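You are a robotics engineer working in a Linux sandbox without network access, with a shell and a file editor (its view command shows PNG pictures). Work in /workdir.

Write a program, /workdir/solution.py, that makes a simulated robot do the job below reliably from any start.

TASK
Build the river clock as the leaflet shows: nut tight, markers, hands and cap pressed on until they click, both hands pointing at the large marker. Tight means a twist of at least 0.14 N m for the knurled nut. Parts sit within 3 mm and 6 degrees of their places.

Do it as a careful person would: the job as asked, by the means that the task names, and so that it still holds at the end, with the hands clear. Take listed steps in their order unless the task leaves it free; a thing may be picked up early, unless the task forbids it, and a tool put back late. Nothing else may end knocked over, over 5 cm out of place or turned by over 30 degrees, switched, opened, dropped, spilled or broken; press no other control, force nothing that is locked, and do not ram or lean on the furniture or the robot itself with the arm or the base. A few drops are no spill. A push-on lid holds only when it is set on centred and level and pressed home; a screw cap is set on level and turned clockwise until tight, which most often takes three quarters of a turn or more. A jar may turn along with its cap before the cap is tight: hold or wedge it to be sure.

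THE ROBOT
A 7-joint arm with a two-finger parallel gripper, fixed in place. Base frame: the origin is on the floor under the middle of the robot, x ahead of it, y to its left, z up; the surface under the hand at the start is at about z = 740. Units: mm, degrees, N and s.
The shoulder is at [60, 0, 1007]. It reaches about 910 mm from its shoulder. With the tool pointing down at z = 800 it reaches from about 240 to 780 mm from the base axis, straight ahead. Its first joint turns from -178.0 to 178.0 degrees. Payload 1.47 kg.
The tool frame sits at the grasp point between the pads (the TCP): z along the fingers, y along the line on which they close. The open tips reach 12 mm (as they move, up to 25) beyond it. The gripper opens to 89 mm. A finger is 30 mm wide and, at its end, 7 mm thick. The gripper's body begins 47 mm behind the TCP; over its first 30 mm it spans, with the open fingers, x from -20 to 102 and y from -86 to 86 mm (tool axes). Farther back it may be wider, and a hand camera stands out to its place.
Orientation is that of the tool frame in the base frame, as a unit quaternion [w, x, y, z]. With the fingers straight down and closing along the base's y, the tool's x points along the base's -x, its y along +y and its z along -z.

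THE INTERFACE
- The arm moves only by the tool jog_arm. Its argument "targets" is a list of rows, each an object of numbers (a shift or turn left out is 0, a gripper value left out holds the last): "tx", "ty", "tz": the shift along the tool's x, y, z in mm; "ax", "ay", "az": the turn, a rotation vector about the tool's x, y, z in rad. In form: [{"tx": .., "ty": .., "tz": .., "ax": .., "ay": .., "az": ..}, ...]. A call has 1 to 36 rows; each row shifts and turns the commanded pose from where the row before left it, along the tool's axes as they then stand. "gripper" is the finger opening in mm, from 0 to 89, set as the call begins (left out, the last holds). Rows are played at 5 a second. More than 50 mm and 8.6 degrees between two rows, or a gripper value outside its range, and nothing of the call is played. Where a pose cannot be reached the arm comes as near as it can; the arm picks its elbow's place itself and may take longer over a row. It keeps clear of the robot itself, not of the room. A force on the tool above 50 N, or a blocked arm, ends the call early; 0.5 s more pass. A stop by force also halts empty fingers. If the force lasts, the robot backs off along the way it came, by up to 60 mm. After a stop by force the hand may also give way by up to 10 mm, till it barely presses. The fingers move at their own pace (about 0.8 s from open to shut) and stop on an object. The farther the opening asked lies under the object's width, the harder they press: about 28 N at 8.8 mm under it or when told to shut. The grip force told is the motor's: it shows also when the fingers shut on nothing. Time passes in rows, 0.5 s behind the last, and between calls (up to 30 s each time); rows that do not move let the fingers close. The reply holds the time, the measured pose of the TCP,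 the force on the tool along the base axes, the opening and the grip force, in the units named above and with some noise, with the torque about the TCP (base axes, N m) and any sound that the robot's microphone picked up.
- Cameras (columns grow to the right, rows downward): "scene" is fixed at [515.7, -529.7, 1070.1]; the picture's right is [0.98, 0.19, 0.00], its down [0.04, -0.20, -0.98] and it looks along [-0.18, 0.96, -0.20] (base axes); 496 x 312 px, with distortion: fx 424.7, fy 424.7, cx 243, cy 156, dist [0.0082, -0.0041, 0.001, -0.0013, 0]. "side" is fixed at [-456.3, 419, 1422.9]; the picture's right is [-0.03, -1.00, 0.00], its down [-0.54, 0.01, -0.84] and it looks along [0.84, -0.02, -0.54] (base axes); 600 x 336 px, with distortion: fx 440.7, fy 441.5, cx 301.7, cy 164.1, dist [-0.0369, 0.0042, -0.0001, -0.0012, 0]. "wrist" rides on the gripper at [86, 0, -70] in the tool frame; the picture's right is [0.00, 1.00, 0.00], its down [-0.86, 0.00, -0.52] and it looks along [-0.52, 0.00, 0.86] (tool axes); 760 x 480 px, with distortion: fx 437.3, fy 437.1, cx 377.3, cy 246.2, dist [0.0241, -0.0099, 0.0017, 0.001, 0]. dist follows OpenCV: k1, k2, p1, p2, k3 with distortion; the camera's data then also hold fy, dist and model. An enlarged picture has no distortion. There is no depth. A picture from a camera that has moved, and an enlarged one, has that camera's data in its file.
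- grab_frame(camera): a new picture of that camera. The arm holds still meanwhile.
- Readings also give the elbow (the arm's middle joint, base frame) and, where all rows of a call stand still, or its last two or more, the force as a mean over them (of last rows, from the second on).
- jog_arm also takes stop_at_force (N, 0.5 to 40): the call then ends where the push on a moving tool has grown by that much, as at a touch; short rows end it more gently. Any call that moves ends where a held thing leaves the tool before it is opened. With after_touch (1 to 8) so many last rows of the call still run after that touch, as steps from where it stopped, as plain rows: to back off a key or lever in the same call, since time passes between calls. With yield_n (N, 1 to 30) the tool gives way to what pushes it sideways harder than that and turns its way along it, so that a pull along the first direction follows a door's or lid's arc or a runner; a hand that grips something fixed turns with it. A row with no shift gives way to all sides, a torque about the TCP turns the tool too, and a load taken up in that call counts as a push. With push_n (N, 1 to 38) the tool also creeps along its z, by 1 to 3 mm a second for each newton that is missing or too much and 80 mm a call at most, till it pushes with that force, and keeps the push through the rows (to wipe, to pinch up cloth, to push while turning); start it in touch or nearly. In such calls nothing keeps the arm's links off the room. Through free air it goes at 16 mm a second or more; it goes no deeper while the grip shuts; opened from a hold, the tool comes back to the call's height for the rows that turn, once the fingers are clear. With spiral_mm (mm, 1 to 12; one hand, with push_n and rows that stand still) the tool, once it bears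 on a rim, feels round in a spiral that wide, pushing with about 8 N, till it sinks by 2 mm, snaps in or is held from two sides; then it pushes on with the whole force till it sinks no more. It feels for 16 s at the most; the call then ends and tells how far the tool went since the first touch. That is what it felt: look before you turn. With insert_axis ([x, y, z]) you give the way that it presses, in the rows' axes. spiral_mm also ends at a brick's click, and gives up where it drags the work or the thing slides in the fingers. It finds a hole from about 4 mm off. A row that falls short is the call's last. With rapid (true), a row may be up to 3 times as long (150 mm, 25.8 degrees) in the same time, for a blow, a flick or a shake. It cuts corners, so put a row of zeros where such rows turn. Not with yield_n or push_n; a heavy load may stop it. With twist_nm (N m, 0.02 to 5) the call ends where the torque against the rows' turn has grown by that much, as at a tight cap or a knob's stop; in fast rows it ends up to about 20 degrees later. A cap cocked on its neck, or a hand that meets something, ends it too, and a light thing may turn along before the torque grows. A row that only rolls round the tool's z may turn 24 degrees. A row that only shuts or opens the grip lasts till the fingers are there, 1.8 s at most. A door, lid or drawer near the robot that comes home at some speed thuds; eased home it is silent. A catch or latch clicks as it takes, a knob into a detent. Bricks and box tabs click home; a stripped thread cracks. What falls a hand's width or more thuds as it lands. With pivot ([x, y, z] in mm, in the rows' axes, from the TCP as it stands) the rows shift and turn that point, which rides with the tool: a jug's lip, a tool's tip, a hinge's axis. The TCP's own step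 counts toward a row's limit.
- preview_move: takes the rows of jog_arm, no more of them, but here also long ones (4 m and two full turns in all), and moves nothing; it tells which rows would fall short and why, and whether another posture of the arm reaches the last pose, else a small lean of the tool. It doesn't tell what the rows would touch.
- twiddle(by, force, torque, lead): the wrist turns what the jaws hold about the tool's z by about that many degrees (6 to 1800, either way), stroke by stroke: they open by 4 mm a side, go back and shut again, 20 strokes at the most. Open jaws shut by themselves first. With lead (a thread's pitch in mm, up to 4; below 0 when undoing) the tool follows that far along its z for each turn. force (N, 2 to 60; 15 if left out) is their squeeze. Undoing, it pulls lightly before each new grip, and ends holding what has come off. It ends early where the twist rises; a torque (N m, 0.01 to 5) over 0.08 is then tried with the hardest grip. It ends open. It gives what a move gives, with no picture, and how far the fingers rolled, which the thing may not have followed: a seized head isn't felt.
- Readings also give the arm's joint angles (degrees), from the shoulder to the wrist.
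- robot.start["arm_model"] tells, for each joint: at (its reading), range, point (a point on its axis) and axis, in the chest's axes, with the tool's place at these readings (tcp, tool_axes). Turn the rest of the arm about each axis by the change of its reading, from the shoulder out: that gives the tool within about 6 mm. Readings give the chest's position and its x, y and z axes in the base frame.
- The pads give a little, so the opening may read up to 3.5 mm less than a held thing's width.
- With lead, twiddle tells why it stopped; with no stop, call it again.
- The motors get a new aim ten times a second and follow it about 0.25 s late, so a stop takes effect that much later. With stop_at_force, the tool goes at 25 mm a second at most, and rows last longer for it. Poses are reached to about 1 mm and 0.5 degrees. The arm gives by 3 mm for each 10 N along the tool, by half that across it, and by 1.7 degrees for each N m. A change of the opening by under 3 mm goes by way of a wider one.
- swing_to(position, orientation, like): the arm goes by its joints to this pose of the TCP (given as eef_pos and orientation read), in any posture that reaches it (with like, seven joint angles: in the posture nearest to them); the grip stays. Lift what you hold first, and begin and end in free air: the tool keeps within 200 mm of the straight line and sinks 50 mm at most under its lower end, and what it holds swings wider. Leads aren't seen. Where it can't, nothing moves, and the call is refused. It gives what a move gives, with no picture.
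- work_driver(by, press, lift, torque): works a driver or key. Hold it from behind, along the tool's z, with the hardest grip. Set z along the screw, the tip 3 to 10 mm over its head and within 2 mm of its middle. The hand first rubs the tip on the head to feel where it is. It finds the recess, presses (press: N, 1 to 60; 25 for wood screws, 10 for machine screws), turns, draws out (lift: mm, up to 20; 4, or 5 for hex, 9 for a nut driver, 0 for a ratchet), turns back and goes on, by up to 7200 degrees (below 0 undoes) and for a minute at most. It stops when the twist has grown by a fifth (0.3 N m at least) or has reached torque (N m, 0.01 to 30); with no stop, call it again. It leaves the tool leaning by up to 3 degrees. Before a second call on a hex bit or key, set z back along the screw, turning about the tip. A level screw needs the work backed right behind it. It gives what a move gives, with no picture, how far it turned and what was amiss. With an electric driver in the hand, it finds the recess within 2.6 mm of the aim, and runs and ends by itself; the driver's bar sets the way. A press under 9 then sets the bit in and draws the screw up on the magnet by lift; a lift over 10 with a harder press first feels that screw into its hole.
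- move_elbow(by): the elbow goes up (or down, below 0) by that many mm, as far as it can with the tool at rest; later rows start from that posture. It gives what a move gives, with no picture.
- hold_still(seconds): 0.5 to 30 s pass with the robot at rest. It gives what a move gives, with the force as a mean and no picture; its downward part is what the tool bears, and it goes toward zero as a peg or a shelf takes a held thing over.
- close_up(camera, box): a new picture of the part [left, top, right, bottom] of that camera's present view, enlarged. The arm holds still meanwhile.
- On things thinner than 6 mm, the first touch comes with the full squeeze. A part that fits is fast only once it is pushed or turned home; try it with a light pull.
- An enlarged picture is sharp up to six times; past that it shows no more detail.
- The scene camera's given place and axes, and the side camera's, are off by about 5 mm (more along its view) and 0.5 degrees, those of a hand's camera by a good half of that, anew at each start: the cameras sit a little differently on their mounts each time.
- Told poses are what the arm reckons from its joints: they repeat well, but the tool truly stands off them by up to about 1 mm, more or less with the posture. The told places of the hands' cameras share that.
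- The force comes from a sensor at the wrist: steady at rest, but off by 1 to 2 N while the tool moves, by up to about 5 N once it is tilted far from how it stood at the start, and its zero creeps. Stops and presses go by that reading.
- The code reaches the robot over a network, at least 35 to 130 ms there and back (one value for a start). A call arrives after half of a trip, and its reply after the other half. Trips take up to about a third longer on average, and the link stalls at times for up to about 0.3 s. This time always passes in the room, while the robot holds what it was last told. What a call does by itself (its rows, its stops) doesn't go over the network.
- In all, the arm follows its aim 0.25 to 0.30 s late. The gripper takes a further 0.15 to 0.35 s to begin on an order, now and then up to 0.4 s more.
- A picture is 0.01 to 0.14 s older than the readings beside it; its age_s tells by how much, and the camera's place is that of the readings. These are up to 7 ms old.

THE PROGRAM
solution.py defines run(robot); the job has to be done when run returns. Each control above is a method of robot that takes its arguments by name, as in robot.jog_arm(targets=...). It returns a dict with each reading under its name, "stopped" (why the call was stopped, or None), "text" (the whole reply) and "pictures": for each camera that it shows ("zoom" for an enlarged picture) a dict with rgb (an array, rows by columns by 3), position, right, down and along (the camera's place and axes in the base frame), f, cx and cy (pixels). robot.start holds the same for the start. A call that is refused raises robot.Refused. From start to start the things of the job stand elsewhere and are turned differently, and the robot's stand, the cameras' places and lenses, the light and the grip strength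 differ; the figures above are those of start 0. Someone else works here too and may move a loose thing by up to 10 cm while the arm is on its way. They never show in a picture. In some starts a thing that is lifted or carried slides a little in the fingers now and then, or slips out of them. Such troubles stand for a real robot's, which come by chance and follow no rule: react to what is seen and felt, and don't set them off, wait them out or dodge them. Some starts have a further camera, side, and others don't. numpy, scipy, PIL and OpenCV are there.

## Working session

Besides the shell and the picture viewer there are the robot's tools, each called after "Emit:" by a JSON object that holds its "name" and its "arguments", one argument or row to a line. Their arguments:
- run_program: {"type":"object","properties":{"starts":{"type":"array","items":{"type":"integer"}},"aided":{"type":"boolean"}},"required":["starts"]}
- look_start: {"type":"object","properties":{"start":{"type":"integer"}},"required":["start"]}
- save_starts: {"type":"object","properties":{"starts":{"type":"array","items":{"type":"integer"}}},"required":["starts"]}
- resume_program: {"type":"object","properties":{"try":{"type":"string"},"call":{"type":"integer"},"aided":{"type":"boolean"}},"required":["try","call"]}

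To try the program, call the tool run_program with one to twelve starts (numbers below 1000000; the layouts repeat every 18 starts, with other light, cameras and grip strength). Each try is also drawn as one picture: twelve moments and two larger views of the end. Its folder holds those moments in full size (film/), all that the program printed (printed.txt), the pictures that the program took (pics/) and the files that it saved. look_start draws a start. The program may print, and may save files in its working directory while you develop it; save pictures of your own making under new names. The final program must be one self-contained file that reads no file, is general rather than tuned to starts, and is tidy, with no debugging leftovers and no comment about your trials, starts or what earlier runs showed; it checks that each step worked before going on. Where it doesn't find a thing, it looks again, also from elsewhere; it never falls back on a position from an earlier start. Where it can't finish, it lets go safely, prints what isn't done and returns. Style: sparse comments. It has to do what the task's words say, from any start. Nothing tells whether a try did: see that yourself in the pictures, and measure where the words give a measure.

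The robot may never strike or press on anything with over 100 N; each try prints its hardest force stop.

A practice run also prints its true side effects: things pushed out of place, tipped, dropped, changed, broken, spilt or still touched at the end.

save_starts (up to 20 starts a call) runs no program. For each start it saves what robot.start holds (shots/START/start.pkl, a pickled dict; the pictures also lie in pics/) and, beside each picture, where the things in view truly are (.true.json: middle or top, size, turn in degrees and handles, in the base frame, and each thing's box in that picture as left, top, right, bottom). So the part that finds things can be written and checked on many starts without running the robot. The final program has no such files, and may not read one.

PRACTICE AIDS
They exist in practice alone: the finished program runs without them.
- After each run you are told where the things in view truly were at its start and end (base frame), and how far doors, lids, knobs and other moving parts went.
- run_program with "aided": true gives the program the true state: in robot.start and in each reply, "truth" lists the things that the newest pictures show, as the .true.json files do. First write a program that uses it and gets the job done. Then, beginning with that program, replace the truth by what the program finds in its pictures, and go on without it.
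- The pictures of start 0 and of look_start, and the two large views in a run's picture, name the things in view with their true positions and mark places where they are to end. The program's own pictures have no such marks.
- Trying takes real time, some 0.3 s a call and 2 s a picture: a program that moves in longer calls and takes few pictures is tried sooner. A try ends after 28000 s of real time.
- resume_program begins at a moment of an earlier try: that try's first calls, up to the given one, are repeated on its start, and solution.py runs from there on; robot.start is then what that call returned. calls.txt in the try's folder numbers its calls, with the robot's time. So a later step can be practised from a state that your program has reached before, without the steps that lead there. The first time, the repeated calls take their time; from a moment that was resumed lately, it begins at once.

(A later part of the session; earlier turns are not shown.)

```bash
cd /workdir/src; cat f_bench.py g_face.py
```

```text
Grasp = namedtuple('Grasp', 'pos yaw lean opening clearance')


def find_dot(view, point):
    """Pixel of the white dot within a few mm of the point, or None."""
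    offsets = grid((0, 0), 5, .25, 0)
    radius = apart(offsets, 0)
    for attempt in range(3):
        pixels = view.project(point + offsets)
        if not view.inside(pixels).all():
            return None
        patch = view.sample(pixels, view.rgb).min(2)
        if attempt == 0:
            point = point + offsets[np.unravel_index(cv2.GaussianBlur(patch, (0, 0), 6).argmax(), patch.shape)]
            continue
        high, low = np.median(patch[radius < 1.3]), np.median(patch[(radius > 3.7) & (radius < 5)])
        if high < 1.2 * low + 2:
            return None
        weight = ramp((patch - low) / (high - low), .3, .7) * (radius < 4)
        point = point + (weight[..., None] * offsets).sum((0, 1)) / weight.sum()
    return view.project(point) if 14 < weight.sum() / 16 < 27 else None


class Bench:
    """What stands where, and how the arm gets about among it."""

    def __init__(self, robot):
        self.arm = Arm(robot)
        self.things = []
        self.held = None
        self.colour = None
        self.free = np.zeros((0, 3))
        self.surveys = 0
        self.blanks = []

    def one(self, kind):
        return next((t for t in self.things if t.kind == kind), None)

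    def hull(self, width):
        points = tool_points(width)
        if self.held is None:
            return points
        shape = SHAPES[self.held.kind]
        load = shell(*[(-shape.width / 2, shape.width / 2)] * 2, (0, shape.height), 10)
        if self.held.kind in HANDS:
            load = np.vstack([load, line((0, 0, 0), (55, 0, 0), 8)[:, :3]])
        return np.vstack([points, self.held.pos + load @ self.held.axes.T])

    def clearance(self, pos, axes, width, skip=()):
        distance, depth = gaps([t for t in self.things if t not in skip], pos + tool_points(width) @ axes.T)
        return np.where(depth > -1.5, distance, 99).min()

    def floor(self, points):
        supports = [t for t in self.things if t.kind in ('jig', 'block', 'face')]
        flat = np.reshape(points, (-1, 3))
        distance, depth = gaps(supports, flat)
        return np.where(distance < 0, depth + flat[:, 2:], TABLE).max(1).reshape(np.shape(points)[:-1])

    def go(self, pos, axes, width=None, margin=11., skip=None):
        """Travel as low as the things on the way allow, turning the way that the wrist can."""
        arm, (start, turn) = self.arm, self.arm.aim
        (yaw, lean), (yaw_end, lean_end) = yaw_and_lean(turn), yaw_and_lean(axes)
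        azimuth, azimuth_end = arm.kin.azimuth(start), arm.kin.azimuth(pos)
        spin = azimuth_end - azimuth + wrap(yaw_end - azimuth_end) - wrap(yaw - azimuth)
        rows = max(1, math.ceil(apart(pos, start) / 40), math.ceil(math.hypot(spin, lean_end - lean) / 8.4))
        poses = [(start + (pos - start) * s, upright(yaw + spin * s, lean + (lean_end - lean) * s)) for s in np.linspace(0, 1, 3 * rows + 1)]
        hull, lows = self.hull(max(arm.width, width or 0)), []
        for p, r in poses:
            points = p + hull @ r.T
            distance, depth = gaps([t for t in self.things if t is not skip or apart(p, pos) > 12], points)
            lows.append(p[2] + max(np.where(distance < margin, depth, -999).max(), TABLE - points[:, 2].min()) + margin)
        lows = ndimage.maximum_filter1d(np.array(lows), 7)
        lows = np.minimum(np.maximum.accumulate(lows), np.maximum.accumulate(lows[::-1])[::-1])
        route = [(at_height(p, max(p[2], low)), r) for (p, r), low in zip(poses, lows)][::3]
        route = route[:1] * (2 if route[0][0][2] > start[2] + 2 else 0) + route[1:]
        if route[-1][0][2] > pos[2] + 2:
            route.append(route[-1])
        options = {} if width is None else {'gripper': float(width)}
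        if not arm.jog(route + [(pos, axes)], rest=1, **options):
            raise Trouble('the arm was stopped on its way')
        arm.true_up()

    def swing_is_clear(self, joints, pos, axes, width):
        goal = self.arm.kin.posture(pos, axes)
        if goal is None:
            return False
        for s in np.linspace(0, 1, 25):
            p, r, _, _ = self.arm.kin.forward(joints + (goal - joints) * s)
            points = p + self.hull(width) @ r.T
            if points[:, 2].min() < TABLE + 90 or any(touches(t, points, 35) for t in self.things):
                return False
        return True

    def change_posture(self, pos, axes, width=None):
        """Swing to a pose with the wrist set another way, high up and away from the leaflet."""
        arm, jig = self.arm, self.one('jig')
        start, turn = arm.aim
        for height, back in ((930, 0), (960, 50), (1000, 100), (1060, 60), (1100, 130), (1150, 0)):
            before, after = (at_height(p - back * jig.axes[:, 1], max(p[2], height)) for p in (start, pos))
            joints = arm.kin.solve(before, turn, arm.joints)
            if joints is not None and self.swing_is_clear(joints, after, axes, arm.width) and arm.kin.margin([(after, axes), (pos, axes)]) > 5:
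                options = {} if width is None else {'gripper': float(width)}
                if arm.move(before, **options) and arm.swing(after, axes) and arm.move(pos, axes, rest=1):
                    arm.true_up()
                    return True
        return False

    def viewpoint(self, target, yaw, lean, distance):
        """Pose that has the target in the middle of the picture, or as nearly as the arm reaches."""
        axes, (place, turn) = upright(yaw, lean), self.arm.lens_place
        pos = target - axes @ (place + distance * turn[:, 2])
        for _ in range(20):
            if self.arm.kin.reaches(pos, axes):
                break
            pos = pos - 15 * heading(self.arm.kin.azimuth(pos))
        return pos, axes

    def overhead(self, target, yaw):
        return self.viewpoint(at_height(target, TABLE), yaw, 31, 500)

    def find_jig(self):
        arm = self.arm
        azimuth = arm.kin.azimuth(arm.pos)
        arm.move(at_height(arm.pos, 1130), gripper=89.)
        for turn in (15, 45, 75, -15, -45, 105, -75, 135, -105):
            centre = arm.kin.shoulder + 500 * heading(azimuth + turn)
            if abs(azimuth + turn) < 140 and arm.swing(*self.overhead(centre, azimuth + turn)):
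                view = arm.look()
                score, pos, yaw = Survey([view]).find(PATTERNS['jig'], at_height(centre, 756), 400, 6.)
                if score > .7:
                    self.colour = bench_colour(view)
                    self.things.append(Thing('jig', at_height(pos, TABLE + 12), rot_z(yaw)))
                    return
        raise Trouble('the jig is not in sight')

    def survey(self):
        """Look over the whole bench, each time from other places."""
        jig, views = self.one('jig'), []
        x, y = ((0, 0), (70, -70), (-70, 70))[self.surveys % 3]
        self.surveys += 1
        for along in (370, 120, -140):
            self.go(*self.overhead(jig.spot(along + x, y), jig.yaw + 90), width=89)
            views.append(self.arm.look())
        self.map_fixtures(Survey(views))
        if not self.arm.mount.any() and self.one('face'):
            self.calibrate()
            for view in views:
                view.correct(self.arm.mount)
            self.map_fixtures(Survey(views), ('jig', 'leaflet', 'block', 'movement'))
        self.map_parts(Survey(views))

    def map_fixtures(self, survey, kinds=('jig', 'leaflet', 'face', 'block', 'movement')):
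        # kind: height of what is seen, height of the foot, grid step, least score
        searches = {'jig': (16, 12, 6, .7), 'leaflet': (0, 0, 6, .72), 'face': (38, 24, 6, .55), 'block': (17, 0, 6, .4), 'movement': (18, 0, 5, .6)}
        for kind in kinds:
            known, (seen, foot, step, least) = self.one(kind), searches[kind]
            if known and known.fitted:
                continue
            centre = at_height(self.one('jig').spot(0 if kind == 'jig' else 70, 0), TABLE + seen)
            score, pos, yaw = survey.find(PATTERNS[kind], centre, {'jig': 30, 'leaflet': 330}.get(kind, 520), step)
            if score > least:
                self.things = [t for t in self.things if t is not known] + [Thing(kind, at_height(pos, TABLE + foot), rot_z(yaw))]
            elif known and kind == 'movement':
                self.things.remove(known)

    def map_parts(self, survey):
        before = [t for t in self.things if t.kind in SHAPES and t.kind != 'movement' and not t.fitted]
        self.things = [t for t in self.things if t not in before]
        jig = self.one('jig')
        points = grid(jig.spot(70, 0), 520, 2., TABLE)
        points[..., 2] = self.floor(points) + 8
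        bare = ndimage.maximum_filter(points[..., 2], 9) < TABLE + 9
        allowed = np.all([apart(points, jig.spot(*spot)) > 9 for a, b in CORNERS for spot in ((88 * a, 2.5 + 85.5 * b), (50 * a, 50 * b))], 0)

        def metal(t):
            return np.maximum(shiny(t), pale(t) * bare)

        def exclude(thing, margin):
            allowed[gaps([thing], points.reshape(-1, 3))[0].min(1).reshape(allowed.shape) < margin] = False

        def add(kind, place, yaw=0.):
            self.things.append(Thing(kind, at_height(place, self.floor(place)), rot_z(yaw)))
            exclude(self.things[-1], 5)

        for thing in self.things:
            if thing.kind == 'leaflet':
                x, y, _ = np.moveaxis((points - thing.pos) @ thing.axes, 2, 0)
                allowed &= (y < -8) | (np.abs(x) > 222 + y / 4)
            elif thing.kind in ('face', 'movement') and not thing.fitted:
                exclude(thing, 9)
            elif thing.kind == 'movement':
                allowed &= apart(points, thing.pos) > 20
            elif thing.kind in SHAPES:
                exclude(thing, 4)
        for blank in self.blanks:
            allowed &= apart(points, blank) > 8
        nut = Pattern(20, 1, [(metal, band(6.5, 10.5), 1), (metal, band(0, 3), -.5), (metal, band(15, 19), -1)])
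        stud = Pattern(20, 1, [(metal, band(0, 5.5), 1), (metal, band(11, 15), -1), (wooden, band(13, 19), .3)])
        raised = points[..., 2] - 8 - TABLE
        for kind, pattern, where, least in (('washer', PATTERNS['washer'], True, .7), ('washer', PATTERNS['washer'], raised == 17, .25),
                                            ('washer', PATTERNS['washer'], True, .45), ('nut', nut, True, .42)):
            for _, place in [] if self.one(kind) else survey.peaks(pattern, points, allowed & where, least, 20, 1):
                add(kind, place)
        hubs = survey.peaks(PATTERNS['hub'], points, allowed & (np.abs(raised - 14) > 6), .25, 14, 7)
        matches = [(*survey.find(PATTERNS[kind], hub - 4 * UP, 2, 2.), kind) for _, hub in hubs for kind in HANDS if not self.one(kind)]
        for score, place, yaw, kind in sorted(matches, key=lambda m: -m[0]):
            if score > .45 and not self.one(kind) and all(apart(place, t.pos) > 10 for t in self.things if t.kind in HANDS):
                add(kind, place, yaw)
        washer = self.one('washer')
        if washer and not washer.fitted and washer.pos[2] == TABLE + 17:
            washer.pos = survey.near(PATTERNS['washer'], at_height(washer.pos, TABLE + 28), 6, 1., [0])[1] - 2 * UP
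        wanted = 5 - sum(t.kind in STUDS for t in self.things)
        for rank, (score, place) in enumerate(survey.peaks(stud, points, allowed, .45, 13, wanted + 2)):
            same = [t for t in before if t.kind in STUDS and apart(t.middle, place) < 5]
            if rank < wanted or score > .75:
                self.things += same[:1] or [Thing('stud', at_height(place, self.floor(place)))]
        coarse = points[::4, ::4]
        self.free = coarse[ndimage.uniform_filter(survey.shares([bench], coarse)[0], 11) > .9] - 8 * UP

    def sight_dots(self, view, face):
        """The face's dots that the picture shows, as places on the face and pixels."""
        _, top, yaw = Survey([view], self.colour).near(PATTERNS['dots'], face.spot(0, 0, 14), 14, 1., face.yaw + np.arange(-12, 12.1, 1.5))
        pixels = [find_dot(view, top + dot @ rot_z(yaw).T) for dot in DOTS]
        seen = [k for k, p in enumerate(pixels) if p is not None]
        if len(seen) < 4:
            return []
        face.pos, face.axes = top - 14 * UP, rot_z(yaw)
        return [(view, DOTS[seen], np.array([pixels[k] for k in seen]))]

    def fit_dots(self, face, sights, free_mount=False):
        """Fit the face's pose, and the camera's mount if it is free, to sighted dots; False if they don't agree."""
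        top, scale = face.spot(0, 0, 14), free_mount * np.array([8, 8, 8, .8, .8, .8])

        def misfit(x):
            for view, _, _ in sights:
                view.correct(self.arm.mount + scale * x[4:])
            return np.concatenate([(view.project(top + x[:3] + dots @ rot_z(face.yaw + x[3]).T) - pixels).ravel()
                                   for view, dots, pixels in sights] + [x[2:3] * (1 if free_mount else .3), x[4:]])

        fit = least_squares(misfit, np.zeros(10), loss='soft_l1', f_scale=.3)
        if not sights or np.percentile(np.abs(fit.fun[:-7]), 80) > .7:
            return False
        face.pos, face.axes = face.pos + fit.x[:3], rot_z(face.yaw + fit.x[3])
        self.arm.mount = self.arm.mount + scale * fit.x[4:]
        return True

    def calibrate(self):
        """Find how the hand camera sits from views of the face's dots, and which side of the face is the flat."""
        face, sights = self.one('face'), []
        azimuth = self.arm.kin.azimuth(face.pos)
        for turn, aside in ((125, 0), (0, -75), (0, 75), (-125, 0), (-60, 0), (60, 0)):
            self.go(*self.viewpoint(face.spot(0, 0, 14) + aside * heading(azimuth - 90) - abs(aside) / 3 * heading(azimuth),
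                                    azimuth + turn, 0, 230), width=89)
            sights += self.sight_dots(self.arm.look(), face)
            if len(sights) >= 4 and self.fit_dots(face, sights, free_mount=True):
                survey = Survey([s[0] for s in sights], self.colour)
                scores = [survey.near(PATTERNS['twelve'], face.spot(0, 0, 14), 1, 1., [face.yaw + turn])[0] for turn in (0, 180)]
                face.axes = rot_z(face.yaw + 180 * np.argmax(scores))
                return
        raise Trouble('the dots on the face cannot be made out')

    def plan_grasp(self, thing, yaws=None, tips=None, leans=(0, 12, 22, 32), offsets=(0, -7, 7)):
        """The reachable grasp with the most room round the fingers, upright where that is possible."""
        shape, kin = SHAPES[thing.kind], self.arm.kin
        azimuth, current = kin.azimuth(thing.pos), yaw_and_lean(self.arm.aim[1])[0]
        yaws = azimuth + np.arange(-135, 136, 15) if yaws is None else [y for y in yaws if abs(wrap(y - azimuth)) < 150]
        low = thing.middle[2] - (shape.width if thing.lies else shape.height) / 2
        contact = at_height(thing.middle, low + (shape.tips if tips is None else tips))
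        for lean in leans:
            options = []
            for yaw in yaws:
                axes = upright(yaw, lean)
                for offset in offsets if lean == 0 or thing.kind == 'movement' else (-7,):
                    pos = contact - axes @ [offset, 0, tip_reach(shape.width)]
                    pos[2] += max(0, low + min(shape.tips, 1) - contact[2] + (15 + offset) * math.sin(math.radians(lean))) + .7
                    for gap in (13, 7):
                        room = self.clearance(pos, axes, shape.width + gap, [thing])
                        cost = abs(wrap(yaw - azimuth)) / 120 + abs(wrap(yaw - current)) / 240 + abs(offset) / 4 + (gap < 10)
                        options.append((min(room, 4.5) - cost, Grasp(pos, yaw, lean, shape.width + gap, room)))
            for _, grasp in sorted(options, key=lambda o: -o[0])[:12]:
                axes = upright(grasp.yaw, lean)
                if grasp.clearance > -1 and kin.reaches(grasp.pos, axes) and kin.reaches(grasp.pos + 55 * UP, axes):
                    return grasp
        return None

    def close_ups(self, target, yaw, lean, distance, half, width):
        """Two enlarged pictures of the target, the second with the camera toward yaw."""
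        views, last = [], self.viewpoint(target, yaw, lean, distance)
        current, azimuth = yaw_and_lean(self.arm.aim[1])[0], self.arm.kin.azimuth(target)
        side = math.copysign(1, wrap(current - azimuth) - wrap(yaw - azimuth))
        for turn in (70 * side, -70 * side, 40 * side, -40 * side):
            pose = self.viewpoint(target, yaw + turn, lean, distance)
            if abs(wrap(yaw - azimuth) + turn) < 155 and self.clearance(*pose, width) > 12:
                self.go(*pose, width=width)
                views.append(self.arm.close_up(target, half))
                break
        self.go(*last, width=width)
        return views + [self.arm.close_up(target, half)]


class Pinch:
    """A hold on the face's rim from the side; angle is round the face, and the fingers point a little past its middle."""

    def __init__(self, angle, side):
        self.angle, self.side, self.out = angle, side, heading(angle)
        aside = 12 * side * heading(angle - 90)
        self.edge = aside + self.out * min(84., (74 + aside[1]) / max(-self.out[1], .1))

    def pose(self, pos, axes, dip=0., width=14., back=0., gap=0.):
        """Tool pose with the lower pad under the rim of a face at that pose."""
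        tool = axes @ sideways(self.angle + 180, dip, self.side)
        up = tool[:, 1] * self.side
        return pos + axes @ (self.edge + back * self.out) + up * (width / 2 - gap) + tool[:, 2] * (21 - tip_reach(width)), tool

    def tipped(self, face, tilt, slide):
        """The face's pose when this side is raised: it pivots on the far edge of its rest and slides away."""
        edge = self.edge @ rot_z(REST_TURN)
        normal, reach = (heading(0), 48) if abs(edge[0]) / 48 > abs(edge[1]) / 60 else (heading(90), 60)
        away = face.axes @ rot_z(REST_TURN) @ normal * -np.sign(normal @ edge)
        pivot, turn = face.pos + UP + reach * away, rot(np.cross(UP, away), tilt)
        return pivot + turn @ (-reach * away - face.axes @ self.out * slide), turn @ face.axes

    def picking(self, face):
        """Poses to come down, slide under the rim, lift it, close in, and raise the face."""
        def lifted(tilt, dip, width, **more):
            return self.pose(*self.tipped(face, tilt, tilt), dip - tilt, width, **more)

        before, tool = lifted(0, 32, 36, back=40, gap=2)
        last = lifted(12, 14.5, 22)
        return ([(before + 130 * UP, tool), (before + 25 * UP, tool)], [(before, tool), lifted(0, 32, 36, gap=2)],
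                [lifted(tilt, 32 - 2 * tilt, 36) for tilt in (0, 2, 4, 6, 8)], [last],
                [(last[0] + 20 * UP, last[1]), self.pose(at_height(face.pos, 845), face.axes, back=-12)])

    def placing(self, shaft, axes):
        """Poses to thread the face on, tilted so that the knuckles stay high, and to slip out from under it."""
        def at(height, tilt):
            return shaft + height * UP, axes @ rot(np.cross(self.out, UP), tilt)

        threaded, tool = self.pose(*at(42.5, 9))
        away = axes @ self.out
        leaving = [self.pose(threaded - (7 + drop) * UP + back * away - axes @ (self.edge - 4 * self.out), axes, dip, 23)
                   for drop, dip, back in ((4, 14, 10), (7, 17, 21), (2, 17, 36), (-90, 17, 42))]
        return [self.pose(*at(76, 0))], [self.pose(*at(60, 6)), self.pose(*at(50, 9)), (threaded, tool)], leaving


def rim_edges(eye):
    """What is seen of the face from its own plane: the near rim, its ends, the corners of the flat and the river's banks."""
    angles = np.linspace(-60.5, 240.5, 121)
    corners = [84.2 * heading(a)[:2] for a in angles]
    edges = np.vstack([chain(corners + corners[:1], z, 2.5) for z in (0, 14)])
    facing = edges[np.cross(eye - edges[:, :3], edges[:, 3:])[:, 2] > .25 * np.linalg.norm(eye)]
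    sights = [wrap(bearing(85 * heading(a) - eye) - bearing(-eye)) for a in angles]
    marks = [a for a in (3.8, 28.6, 180.7, 211.7, 240.5, 299.5) if (eye @ heading(a)) > 105]
    return np.vstack([facing] + [line(85 * heading(a) + 2 * UP, 85 * heading(a) + 12 * UP, .4)
                                 for a in marks + [angles[np.argmin(sights)], angles[np.argmax(sights)]]])


def fit_rim(views, pos, axes, reaches):
    """Fit a pinched face; its long edges count only where the fingers don't hide them."""
    tcp, tool, _ = views[0].tool

    def model(eye):
        edges = rim_edges(eye)
        return edges[(edges[:, 5] > .5) | ((placed(edges, pos, axes)[:, :3] - tcp) @ tool[:, 0] > 26)]

    return fit_edges(views, model, pos, axes, [3, .7, 3, 1, 3, 1], reaches, tool)
```

```bash
cd /workdir/src; cat h_job.py
```

```text
class Handler(Bench):
    """Takes parts, carries them and sets them down."""

    def __init__(self, robot):
        super().__init__(robot)
        self.keep_out = np.zeros((0, 3))

    def choose_grasp(self, thing):
        """A grasp, and whether the part can be fitted from it or only be moved to a better place."""
        yaws = None
        if thing.kind == 'movement':
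            yaws = thing.yaw + np.arange(0, 360, 90)
        elif thing.kind == 'washer' and thing.pos[2] > TABLE + 22 and self.floor(thing.pos) == TABLE + 17:
            return self.plan_grasp(thing, self.one('block').yaw + np.array([90, 270, 78, 102, 258, 282])), True
        elif thing.kind == 'washer':
            return self.plan_grasp(thing, tips=-.4), True
        offsets = (0,) if thing.kind in ('movement', 'nut') + HANDS else (0, -7, 7)
        grasp = self.plan_grasp(thing, [thing.yaw] if thing.kind in HANDS else yaws, leans=(0,), offsets=offsets)
        if grasp:
            return grasp, True
        return self.plan_grasp(thing, yaws, 3.5 if thing.kind in HANDS else None), False

    def locate(self, thing, views):
        """Refine the part's pose from close pictures; False if it isn't there."""
        if thing.kind in STUDS + ('stud', 'nut'):
            floor = float(self.floor(thing.middle))
            floors = [floor, floor - 7] if floor > TABLE + 14 and thing.kind != 'nut' else [floor]
            found = identify(views, ['nut'] if thing.kind == 'nut' else STUDS, thing.middle, floors)
            if found:
                thing.kind, thing.pos, thing.axes = found.kind, found.pos, found.axes
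            return found is not None
        height, least = {'movement': (18, .5), 'washer': (2, .25)}.get(thing.kind, (4, .5))
        yaws = [0] if thing.kind == 'washer' else thing.yaw + np.arange(-15, 16, 3)
        survey = Survey(views, None if thing.kind in HANDS else self.colour)
        score, pos, yaw = survey.near(PATTERNS[thing.kind], thing.pos + height * UP, 10, 1., yaws)
        fit = fit_edges(views, SHAPES[thing.kind].edges, pos - height * UP, rot_z(yaw), [3, 3, .7, 0, 0, 6 * (len(yaws) > 1)])
        if score < least or fit.share < .4:
            return False
        thing.pos, thing.axes = fit.pos, fit.axes
        return True

    def inspect(self, thing):
        """Look at a part from close by; one that isn't there is struck off, and the bench searched anew."""
        grasp, _ = self.choose_grasp(thing)
        ahead, height, distance, half = {'movement': (0, 25, 200, 55), 'hour hand': (12, 4, 170, 34),
                                         'minute hand': (18, 4, 170, 40)}.get(thing.kind, (0, 0, 165, 25))
        target = thing.spot(ahead, 0, height) if height else thing.middle
        if grasp and self.locate(thing, self.close_ups(target, grasp.yaw, grasp.lean, distance, half, max(grasp.opening, 40))):
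            return True
        self.things.remove(thing)
        self.blanks.append(thing.middle)
        if thing.kind != 'stud' or sum(t.kind in STUDS + ('stud',) for t in self.things) < 5:
            self.survey()
        return False

    def take(self, thing, grasp):
        arm, shape, axes = self.arm, SHAPES[thing.kind], upright(grasp.yaw, grasp.lean)
        self.go(grasp.pos + (shape.height - shape.tips + 5) * UP, axes, width=grasp.opening, skip=thing)
        arm.move(grasp.pos, axes, step=6, rest=1, stop_at_force=5.)
        if arm.pos[2] > grasp.pos[2] + 2.5:
            raise Trouble(f'the fingers met something beside the {thing.kind}')
        if not -3.5 < arm.grip(0) - shape.width < 2.5:
            arm.grip(grasp.opening)
            raise Trouble(f'the fingers missed the {thing.kind}')
        pos, turn = (thing.pos - arm.pos) @ arm.axes, arm.axes.T @ thing.axes
        if thing.kind == 'movement':
            turn = axes.T @ rot_z(grasp.yaw)
        self.things.remove(thing)
        self.held = Thing(thing.kind, pos * [1, 0, 1], turn)
        arm.rise(22, step=12)
        self.check_hold()

    def check_hold(self):
        """See how the part sits in the fingers."""
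        arm, held, shape = self.arm, self.held, SHAPES[self.held.kind]
        if arm.width < shape.width - 4:
            self.held = None
            raise Trouble(f'the {held.kind} slipped out of the fingers')
        pos, axes = arm.pos + arm.axes @ held.pos, arm.axes @ held.axes
        half = {'movement': 50, 'hour hand': 36, 'minute hand': 46}.get(held.kind, 20)
        view = arm.close_up(pos + axes @ [12 * (held.kind in HANDS), 0, shape.height / 2], half)
        fit = fit_edges([view], shape.edges, pos, axes, [2, .5, .5, 0, 3, 4 * (held.kind in HANDS)], (1.5, .8, .4), arm.axes)
        return view, fit

    def tool_for(self, foot, yaw):
        """Tool pose, its camera toward yaw, that has the held part upright with its foot there."""
        axis = self.held.axes[:, 2]
        axes = upright(yaw, math.degrees(math.atan2(axis[0], -axis[2])))
        return foot - axes @ self.held.pos, axes

    def twist(self):
        """The held part's yaw less the tool's."""
        return bearing(self.tool_for(UP, 0)[1] @ self.held.axes[:, 0])

    def best_yaw(self, foot, yaws):
        azimuth, width = self.arm.kin.azimuth(foot), SHAPES[self.held.kind].width + 10
        fitted = [t for t in self.things if t.fitted]
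        for yaw in yaws:
            pos, axes = self.tool_for(foot, yaw)
            if abs(wrap(yaw - azimuth)) < 140 and self.clearance(pos, axes, width, fitted) > 15 and self.arm.kin.reaches(pos, axes):
                return yaw
        raise Trouble(f'no way to bring the {self.held.kind} to its place')

    def lower(self, foot, yaw, above, slack=1.5):
        """Bring the held part down to its place from that height, feeling for the way in; gives how high it ends."""
        arm = self.arm
        pos, axes = self.tool_for(foot, yaw)
        self.go(pos + above * UP, axes)
        self.check_hold()
        pos, axes = self.tool_for(foot, yaw)
        arm.move(pos + (above - 1) * UP, axes, rest=1)
        arm.true_up()
        arm.zero()
        arm.move(pos - 3 * UP, step=4, stop_at_force=3.)
        for _ in range(3):
            if arm.pos[2] - pos[2] > slack and not arm.snapped():
                arm.jog([], rest=4, push_n=9., spiral_mm=3., insert_axis=[float(v) for v in -arm.axes[2]])
                arm.aim = arm.pos, arm.aim[1]
        return arm.pos[2] - pos[2]

    def let_go(self, fitted=False):
        """Take the load off, open and rise; gives the part as it was left."""
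        arm, held = self.arm, self.held
        if arm.push > 2:
            arm.move(at_height(arm.aim[0], arm.pos[2] + .3), rest=2)
        thing = Thing(held.kind, arm.pos + arm.axes @ held.pos, arm.axes @ held.axes)
        thing.fitted, self.held = fitted, None
        self.things.append(thing)
        arm.grip(SHAPES[held.kind].width + 10)
        arm.rise(25, step=12)
        return thing

    def free_spots(self):
        """Bare places on the bench within easy reach, nearest first."""
        spots, jig = self.free, self.one('jig')
        reach = apart(spots, self.arm.kin.shoulder)
        room = gaps(self.things, spots)[0].min(1) - 25 * (self.held.kind in HANDS + ('movement',))
        for point in self.keep_out:
            room = np.minimum(room, apart(spots, point))
        cost = apart(spots, self.arm.pos) / 4 + apart(spots, jig.spot(170, -40)) / 4 + np.maximum(np.abs(reach - 470), 110) - 9 * np.minimum(room, 50)
        return spots[np.argsort(cost)]

    def set_aside(self):
        arm, kind = self.arm, self.held.kind
        for spot in self.free_spots()[:200:5]:
            yaw = arm.kin.azimuth(spot) - (wrap(self.twist()) / 2 if kind in HANDS else 0)
            pos, axes = self.tool_for(spot, yaw)
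            if self.clearance(pos, axes, SHAPES[kind].width + 14) > 12 and arm.kin.reaches(pos, axes):
                self.lower(spot, yaw, 14, slack=20)
                thing = self.let_go()
                thing.pos[2], thing.axes = TABLE, rot_z(thing.yaw)
                return
        raise Trouble('no room on the bench')

    def fetch(self, kind):
        """Find such a part and take it, first moving it if it can't be taken well where it is."""
        for _ in range(12):
            known = [t for t in self.things if t.kind == kind and not t.fitted]
            unknown = [t for t in self.things if t.kind == 'stud' and kind in STUDS]
            if not known + unknown:
                self.survey()
                continue
            thing = min(known or unknown, key=lambda t: apart(t.pos, self.arm.pos))
            if not self.inspect(thing) or thing.kind != kind:
                continue
            if not thing.standing:
                self.stand_up(thing)
                continue
            grasp, direct = self.choose_grasp(thing)
            if grasp:
                self.take(thing, grasp)
                if direct:
                    return
                self.set_aside()
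        raise Trouble(f'no {kind} could be found and taken')

    def move_away(self, thing):
        if self.inspect(thing):
            grasp = self.choose_grasp(thing)[0]
            if grasp is None or not thing.standing:
                raise Trouble(f'the {thing.kind} is in the way')
            self.take(thing, grasp)
            self.set_aside()

    def stand_up(self, thing):
        raise Trouble('not upright')


class Job(Handler):
    """The steps of the leaflet."""

    def prepare(self):
        self.find_jig()
        self.survey()
        jig = self.one('jig')
        for turn in (0, -40, 40):
            views = self.close_ups(jig.spot(0, 0, 6), jig.yaw + 90 + turn, 0, 185, 62, 89)
            jig.pos, jig.axes, share = fit_edges(views, jig_edges, jig.pos, jig.axes, [3, 3, .5, 0, 0, 2], (3.5, 2, 1.2, .6, .4))
            if share > .4:
                jig.fitted = True
                return
        raise Trouble('the nest cannot be made out')

    def clear(self, in_the_way):
        for _ in range(8):
            things = [t for t in self.things if t.kind in SHAPES and not t.fitted and in_the_way(t)]
            if not things:
                return
            self.move_away(things[0])
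        raise Trouble('parts stay in the way')

    def clear_jig(self):
        self.clear(lambda t: t.kind != 'movement' and gaps([self.one('jig')], t.middle[None])[0].min() < 0)

    def seat_movement(self):
        jig = self.one('jig')
        self.clear_jig()
        self.fetch('movement')
        height = self.lower(jig.pos, self.best_yaw(jig.pos, jig.yaw + np.array([90, 0, 180])), 10, slack=3)
        if height > 3:
            raise Trouble('the movement does not go into the nest')
        movement = self.let_go()
        views = self.close_ups(jig.spot(0, 0, 30), jig.yaw + 90, 0, 190, 52, 66)
        movement.pos, movement.axes, share = fit_edges(views, movement_edges, jig.pos, jig.axes, [2, 2, .5, 0, 0, 2])
        if share < .4 or apart(movement.pos, jig.pos) > 2.5:
            raise Trouble('the movement does not sit in the nest')
        movement.pos[2], movement.fitted = jig.pos[2], True

    def look_at_face(self):
        face = self.one('face')
        for turn in (0, -60, 60):
            self.go(*self.viewpoint(face.spot(0, 0, 14), self.one('jig').yaw + 90 + turn, 0, 215), width=80)
            if self.fit_dots(face, self.sight_dots(self.arm.look(), face)):
                return
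        raise Trouble('the face is not where it was')

    def pinch_path(self, pinch):
        """Poses from over the rest to clear of the jig, each with the fingers' opening."""
        face, movement, axes = self.one('face'), self.one('movement'), self.one('jig').axes
        carry = [pinch.pose(at_height(face.pos + (movement.pos - face.pos) * s, 840), rot_z(face.yaw + wrap(bearing(axes[:, 0]) - face.yaw) * s))
                 for s in (.33, .66)]
        parts = [*pinch.picking(face), carry, *pinch.placing(movement.pos, axes)]
        return [(*pose, width) for part, width in zip(parts, (36, 36, 36, 22, 14, 14, 14, 14, 23)) for pose in part]

    def rank_pinches(self):
        """Ways to take the face that the arm reaches, with the low points that the gripper sweeps, best first."""
        face, kin, ranked = self.one('face'), self.arm.kin, []
        fixed = [t for t in self.things if t.kind in ('jig', 'block', 'leaflet')] + [rest_of(face)]
        loose = [t for t in self.things if t.kind in SHAPES and not t.fitted]
        for pinch in (Pinch(angle, side) for angle in range(165, 355, 5) for side in (1, -1)):
            path = self.pinch_path(pinch)
            points = np.vstack([pos + tool_points(width) @ axes.T for pos, axes, width in path])
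            points = points[points[:, 2] < TABLE + 42]
            distance, depth = gaps(fixed, points)
            room = np.where(depth > -1, distance, 99).min()
            margin = kin.margin([pose[:2] for pose in path]) if room > 1.5 else -1
            if margin > 5:
                ranked.append((min(margin, 25) + 2 * min(room, 5) - 4 * sum(touches(t, points) for t in loose), pinch, points))
        return [r[1:] for r in sorted(ranked, key=lambda r: -r[0])]

    def reach_for_face(self):
        """Bring the gripper, turned on its side, over the rim of the face."""
        arm, face = self.arm, self.one('face')
        for pinch, points in self.rank_pinches()[:6]:
            self.keep_out = points[::7]
            self.clear(lambda t: touches(t, points))
            path = [pose[:2] for pose in self.pinch_path(pinch)]
            if self.change_posture(*path[0], 36) and arm.can_follow(path):
                if self.fit_dots(face, self.sight_dots(arm.look(), face)):
                    return pinch
                break
        raise Trouble('the face cannot be reached')

    def seat_face(self):
        arm, movement, jig = self.arm, self.one('movement'), self.one('jig')
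        self.clear_jig()
        self.look_at_face()
        pinch = self.reach_for_face()
        face = self.one('face')
        face.pos[2] = TABLE + 24
        down, under, lift, close, up = pinch.picking(face)
        if not (arm.jog(down, rest=1) and arm.jog(under, step=8, rest=1, stop_at_force=6.)):
            raise Trouble('the finger does not get under the face')
        arm.jog(lift, turn=5, rest=1)
        arm.grip(22)
        arm.jog(close, turn=5, rest=1)
        if abs(arm.grip(0, rest=3) - 13) > 3:
            raise Trouble('the fingers missed the face')
        arm.jog(up, step=10, turn=3)
        self.things = [t for t in self.things if t.kind != 'rest'] + [rest_of(face)]
        over, thread, leave = pinch.placing(movement.pos, jig.axes)
        arm.jog([(over[0][0] + 8 * UP, over[0][1])] + over, step=20, turn=4, rest=2)
        arm.true_up()
        self.thread_face(pinch)
        face.pos, face.axes = movement.pos + 18 * UP, jig.axes
        self.change_posture(*self.viewpoint(face.spot(0, 0, 14), jig.yaw + 90, 0, 260), 80)
        self.look_at_face()
        if apart(face.pos, movement.pos) > 3 or abs(face.pos[2] - jig.pos[2] - 18) > 1.5 or abs(wrap(face.yaw - jig.yaw)) > 4:
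            raise Trouble('the face does not lie on the movement')
        face.fitted = True

    def sight_held_face(self, pinch):
        """The face's pose in the tool's frame and the shaft's foot, from one picture."""
        arm, view = self.arm, self.arm.look()
        pos, axes = pinch.pose(np.zeros(3), np.eye(3))
        pos, axes = arm.pos - arm.axes @ (pos @ axes), arm.axes @ axes.T

        def beyond_fingers(eye):
            edges = rim_edges(eye)
            return edges[((placed(edges, pos, axes)[:, :3] - arm.pos) @ arm.axes)[:, 2] > 28]

        face = fit_edges([view], beyond_fingers, pos, axes, [3, .7, 3, 1, 1.5, 1], (5, 3, 1.5, .8, .4), arm.axes)
        movement = self.one('movement')
        shaft = fit_edges([view], movement_edges, movement.pos, movement.axes, [.7, .7, .7, 0, 0, 0], (1.5, .8, .4))
        return face, shaft, view

    def thread_face(self, pinch):
        arm, jig = self.arm, self.one('jig')
        face, shaft, _ = self.sight_held_face(pinch)
        over, thread, leave = pinch.placing(self.one('movement').pos, jig.axes)
        shift = at_height(shaft.pos - face.pos + arm.pos - over[0][0], 0)
        arm.jog([(p + shift, r) for p, r in over], rest=1)
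        arm.true_up()
        arm.jog([(p + shift, r) for p, r in thread], step=3, turn=2, stop_at_force=2.5)
        if arm.pos[2] > thread[-1][0][2] + 2.5:
            raise Trouble('the face does not go on the shaft')
        arm.grip(23)
        arm.jog([(p + shift, r) for p, r in leave[:3]], step=5, turn=3, stop_at_force=8.)
        arm.jog([(p + shift, r) for p, r in leave[3:]])

    def look_at_shaft(self, stack=()):
        """Measure the shaft, with the parts that are on it as (radius, bottom, top); gives how well the picture agrees."""
        movement, top = self.one('movement'), max([33] + [s[2] for s in stack])
        sections = list(stack) + [(radius, max(low, top), high) for radius, low, high in SHAFT if high > top + 2]
        views = self.close_ups(movement.spot(0, 0, 50), self.one('jig').yaw + 90, 0, 165, 26, 50)
        fit = fit_edges(views, turned(sections, spacing=.5), movement.pos, movement.axes, [1.5, 1.5, .4, 0, 0, 0], (1.6, 1, .6, .4))
        movement.pos = at_height(fit.pos, movement.pos[2])
        return fit.share

    def check_seated(self, thing, foot, yaw=None):
        """Look at a part that was let go; it counts as fitted if it is in its place."""
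        shape, azimuth = SHAPES[thing.kind], self.one('jig').yaw + 90
        look = next(y for y in azimuth + np.array([0, -60, 60, -100, 100]) if self.clearance(*self.viewpoint(foot, y, 0, 175), 50) > 12)
        views = self.close_ups(foot + shape.height / 2 * UP, look, 0, 175, 25 if yaw is None else 55, 50)
        fit = fit_edges(views, shape.edges, foot, rot_z(yaw or 0), [2, 2, 2, 0, 0, 0 if yaw is None else 4])
        return fit

    def seat_washer(self):
        movement = self.one('movement')
        self.look_at_shaft()
        self.fetch('washer')
        foot = movement.spot(0, 0, 32)
        if self.lower(foot, self.best_yaw(foot, self.one('jig').yaw + np.array([90, 60, 120, 30])), 39, slack=7) > 7:
            raise Trouble('the washer does not go on the shaft')
        washer = self.let_go(fitted=True)
        washer.pos, washer.axes = foot, np.eye(3)
        self.look_at_shaft([(12.5, 32, 34)])

    def seat_nut(self):
        arm, movement = self.arm, self.one('movement')
        self.fetch('nut')
        foot, yaw = movement.spot(0, 0, 39.5), arm.kin.azimuth(movement.pos) + 115
        if self.lower(foot, yaw, 32, slack=3) > 3:
            raise Trouble('the nut does not reach the thread')
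        nut, self.held = Thing('nut', movement.spot(0, 0, 34)), None
        nut.fitted = True
        self.things.append(nut)
        arm.rise(-1.5)
        for stroke in range(13):
            if not arm.roll(-230, lead=1., twist_nm=.08) and self.tighten(yaw - 250):
                break
            pos = movement.spot(0, 0, 36.6 + tip_reach(22))
            arm.grip(32)
            arm.roll(wrap(yaw - yaw_and_lean(arm.aim[1])[0] - 120) + 120)
            arm.move(pos, upright(yaw), rest=1)
            arm.true_up()
            arm.move(pos, upright(yaw))
            arm.zero()
            arm.grip(0)
        else:
            raise Trouble('the nut does not get tight')
        arm.grip(32)
        arm.rise(45, step=15)
        self.look_at_shaft([(11, 34, 43)])
        self.look_at_face()

    def tighten(self, last_yaw):
        """Turn on in small steps until the twist is there; the fingers ride over the knurl before they could strip it."""
        arm, twists = self.arm, []
        while wrap(yaw_and_lean(arm.aim[1])[0] - last_yaw - 150) + 150 > 0 and len(twists) < 30:
            arm.roll(-3, rest=2)
            twists.append(arm.twist)
            if twists[-1] > .175:
                return True
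        return len(twists) == 30 and sorted(twists)[-2] > .15

    def press_home(self, foot, yaw, above):
        """Press the held part on until it clicks, giving way to what pushes it sideways."""
        arm, kind = self.arm, self.held.kind
        for _ in range(3):
            self.lower(foot, yaw, above, slack=2.5)
            for _ in range(12):
                if arm.snapped() or arm.push > 20:
                    break
                arm.move(arm.aim[0] + .12 * at_height(arm.force - arm.unloaded[0], 0) - 1.6 * UP, rest=1)
            if arm.snapped():
                thing = self.let_go(fitted=True)
                thing.pos, thing.axes = foot, rot_z(thing.yaw)
                return thing
            arm.move(at_height(arm.aim[0], arm.pos[2] + above), step=4, stop_at_force=6.)
        raise Trouble(f'the {kind} does not click')

    def seat_marker(self, kind, angle):
        self.fetch(kind)
        face = self.one('face')
        foot = face.pos + 62 * heading(face.yaw + angle) + 7 * UP
        yaws = self.one('jig').yaw + 90 + np.array([0, -30, 30, -60, 60, -90, 90])
        self.check_seated(self.press_home(foot, self.best_yaw(foot, yaws), 11), foot)
        self.look_at_face()

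    def seat_hand(self, kind, height, stack):
        self.look_at_shaft(stack)
        self.fetch(kind)
        foot, twelve = self.one('movement').spot(0, 0, height), self.one('face').yaw + 90
        self.check_seated(self.press_home(foot, self.best_yaw(foot, [twelve - self.twist()]), 71 - height), foot, twelve)

    def seat_cap(self):
        self.look_at_shaft([(8, 45.5, 53.5), (7, 54.5, 62.5)])
        self.fetch('cap')
        foot = self.one('movement').spot(0, 0, 63.5)
        self.check_seated(self.press_home(foot, self.best_yaw(foot, self.one('jig').yaw + np.array([90, 60, 120])), 8), foot)

    def recover(self):
        """Get free, put down what is held and look over the bench again."""
        arm = self.arm
        arm.aim = arm.pos, arm.axes
        if abs(arm.axes[2, 1]) > .5:
            raise Trouble('stuck on its side')
        arm.rise(40, step=10)
        if self.held and arm.width > SHAPES[self.held.kind].width - 4:
            self.set_aside()
        self.held = None
        self.survey()

    def steps(self):
        return ([('movement', self.seat_movement), ('face', self.seat_face), ('washer', self.seat_washer), ('nut', self.seat_nut)]
                + [(f'marker at {hour}', partial(self.seat_marker, 'large marker' if hour == 12 else 'small marker', 90 - 30 * hour))
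                   for hour in (3, 6, 9, 12)]
                + [('hour hand', partial(self.seat_hand, 'hour hand', 45.5, [(11, 34, 43)])),
                   ('minute hand', partial(self.seat_hand, 'minute hand', 54.5, [(11, 34, 43), (8, 45.5, 53.5)])), ('cap', self.seat_cap)])


def run(robot):
    job = Job(robot)
    left = job.steps()
    try:
        job.prepare()
        failures = 0
        while left:
            try:
                left[0][1]()
                left, failures = left[1:], 0
            except Trouble as trouble:
                failures += 1
                print(f'{left[0][0]}: {trouble}')
                if failures > 2:
                    raise
                job.recover()
        print('The clock is built.')
    except Trouble as trouble:
        print(f'Stopped: {trouble}. Not done: {", ".join(name for name, _ in left)}.')
```

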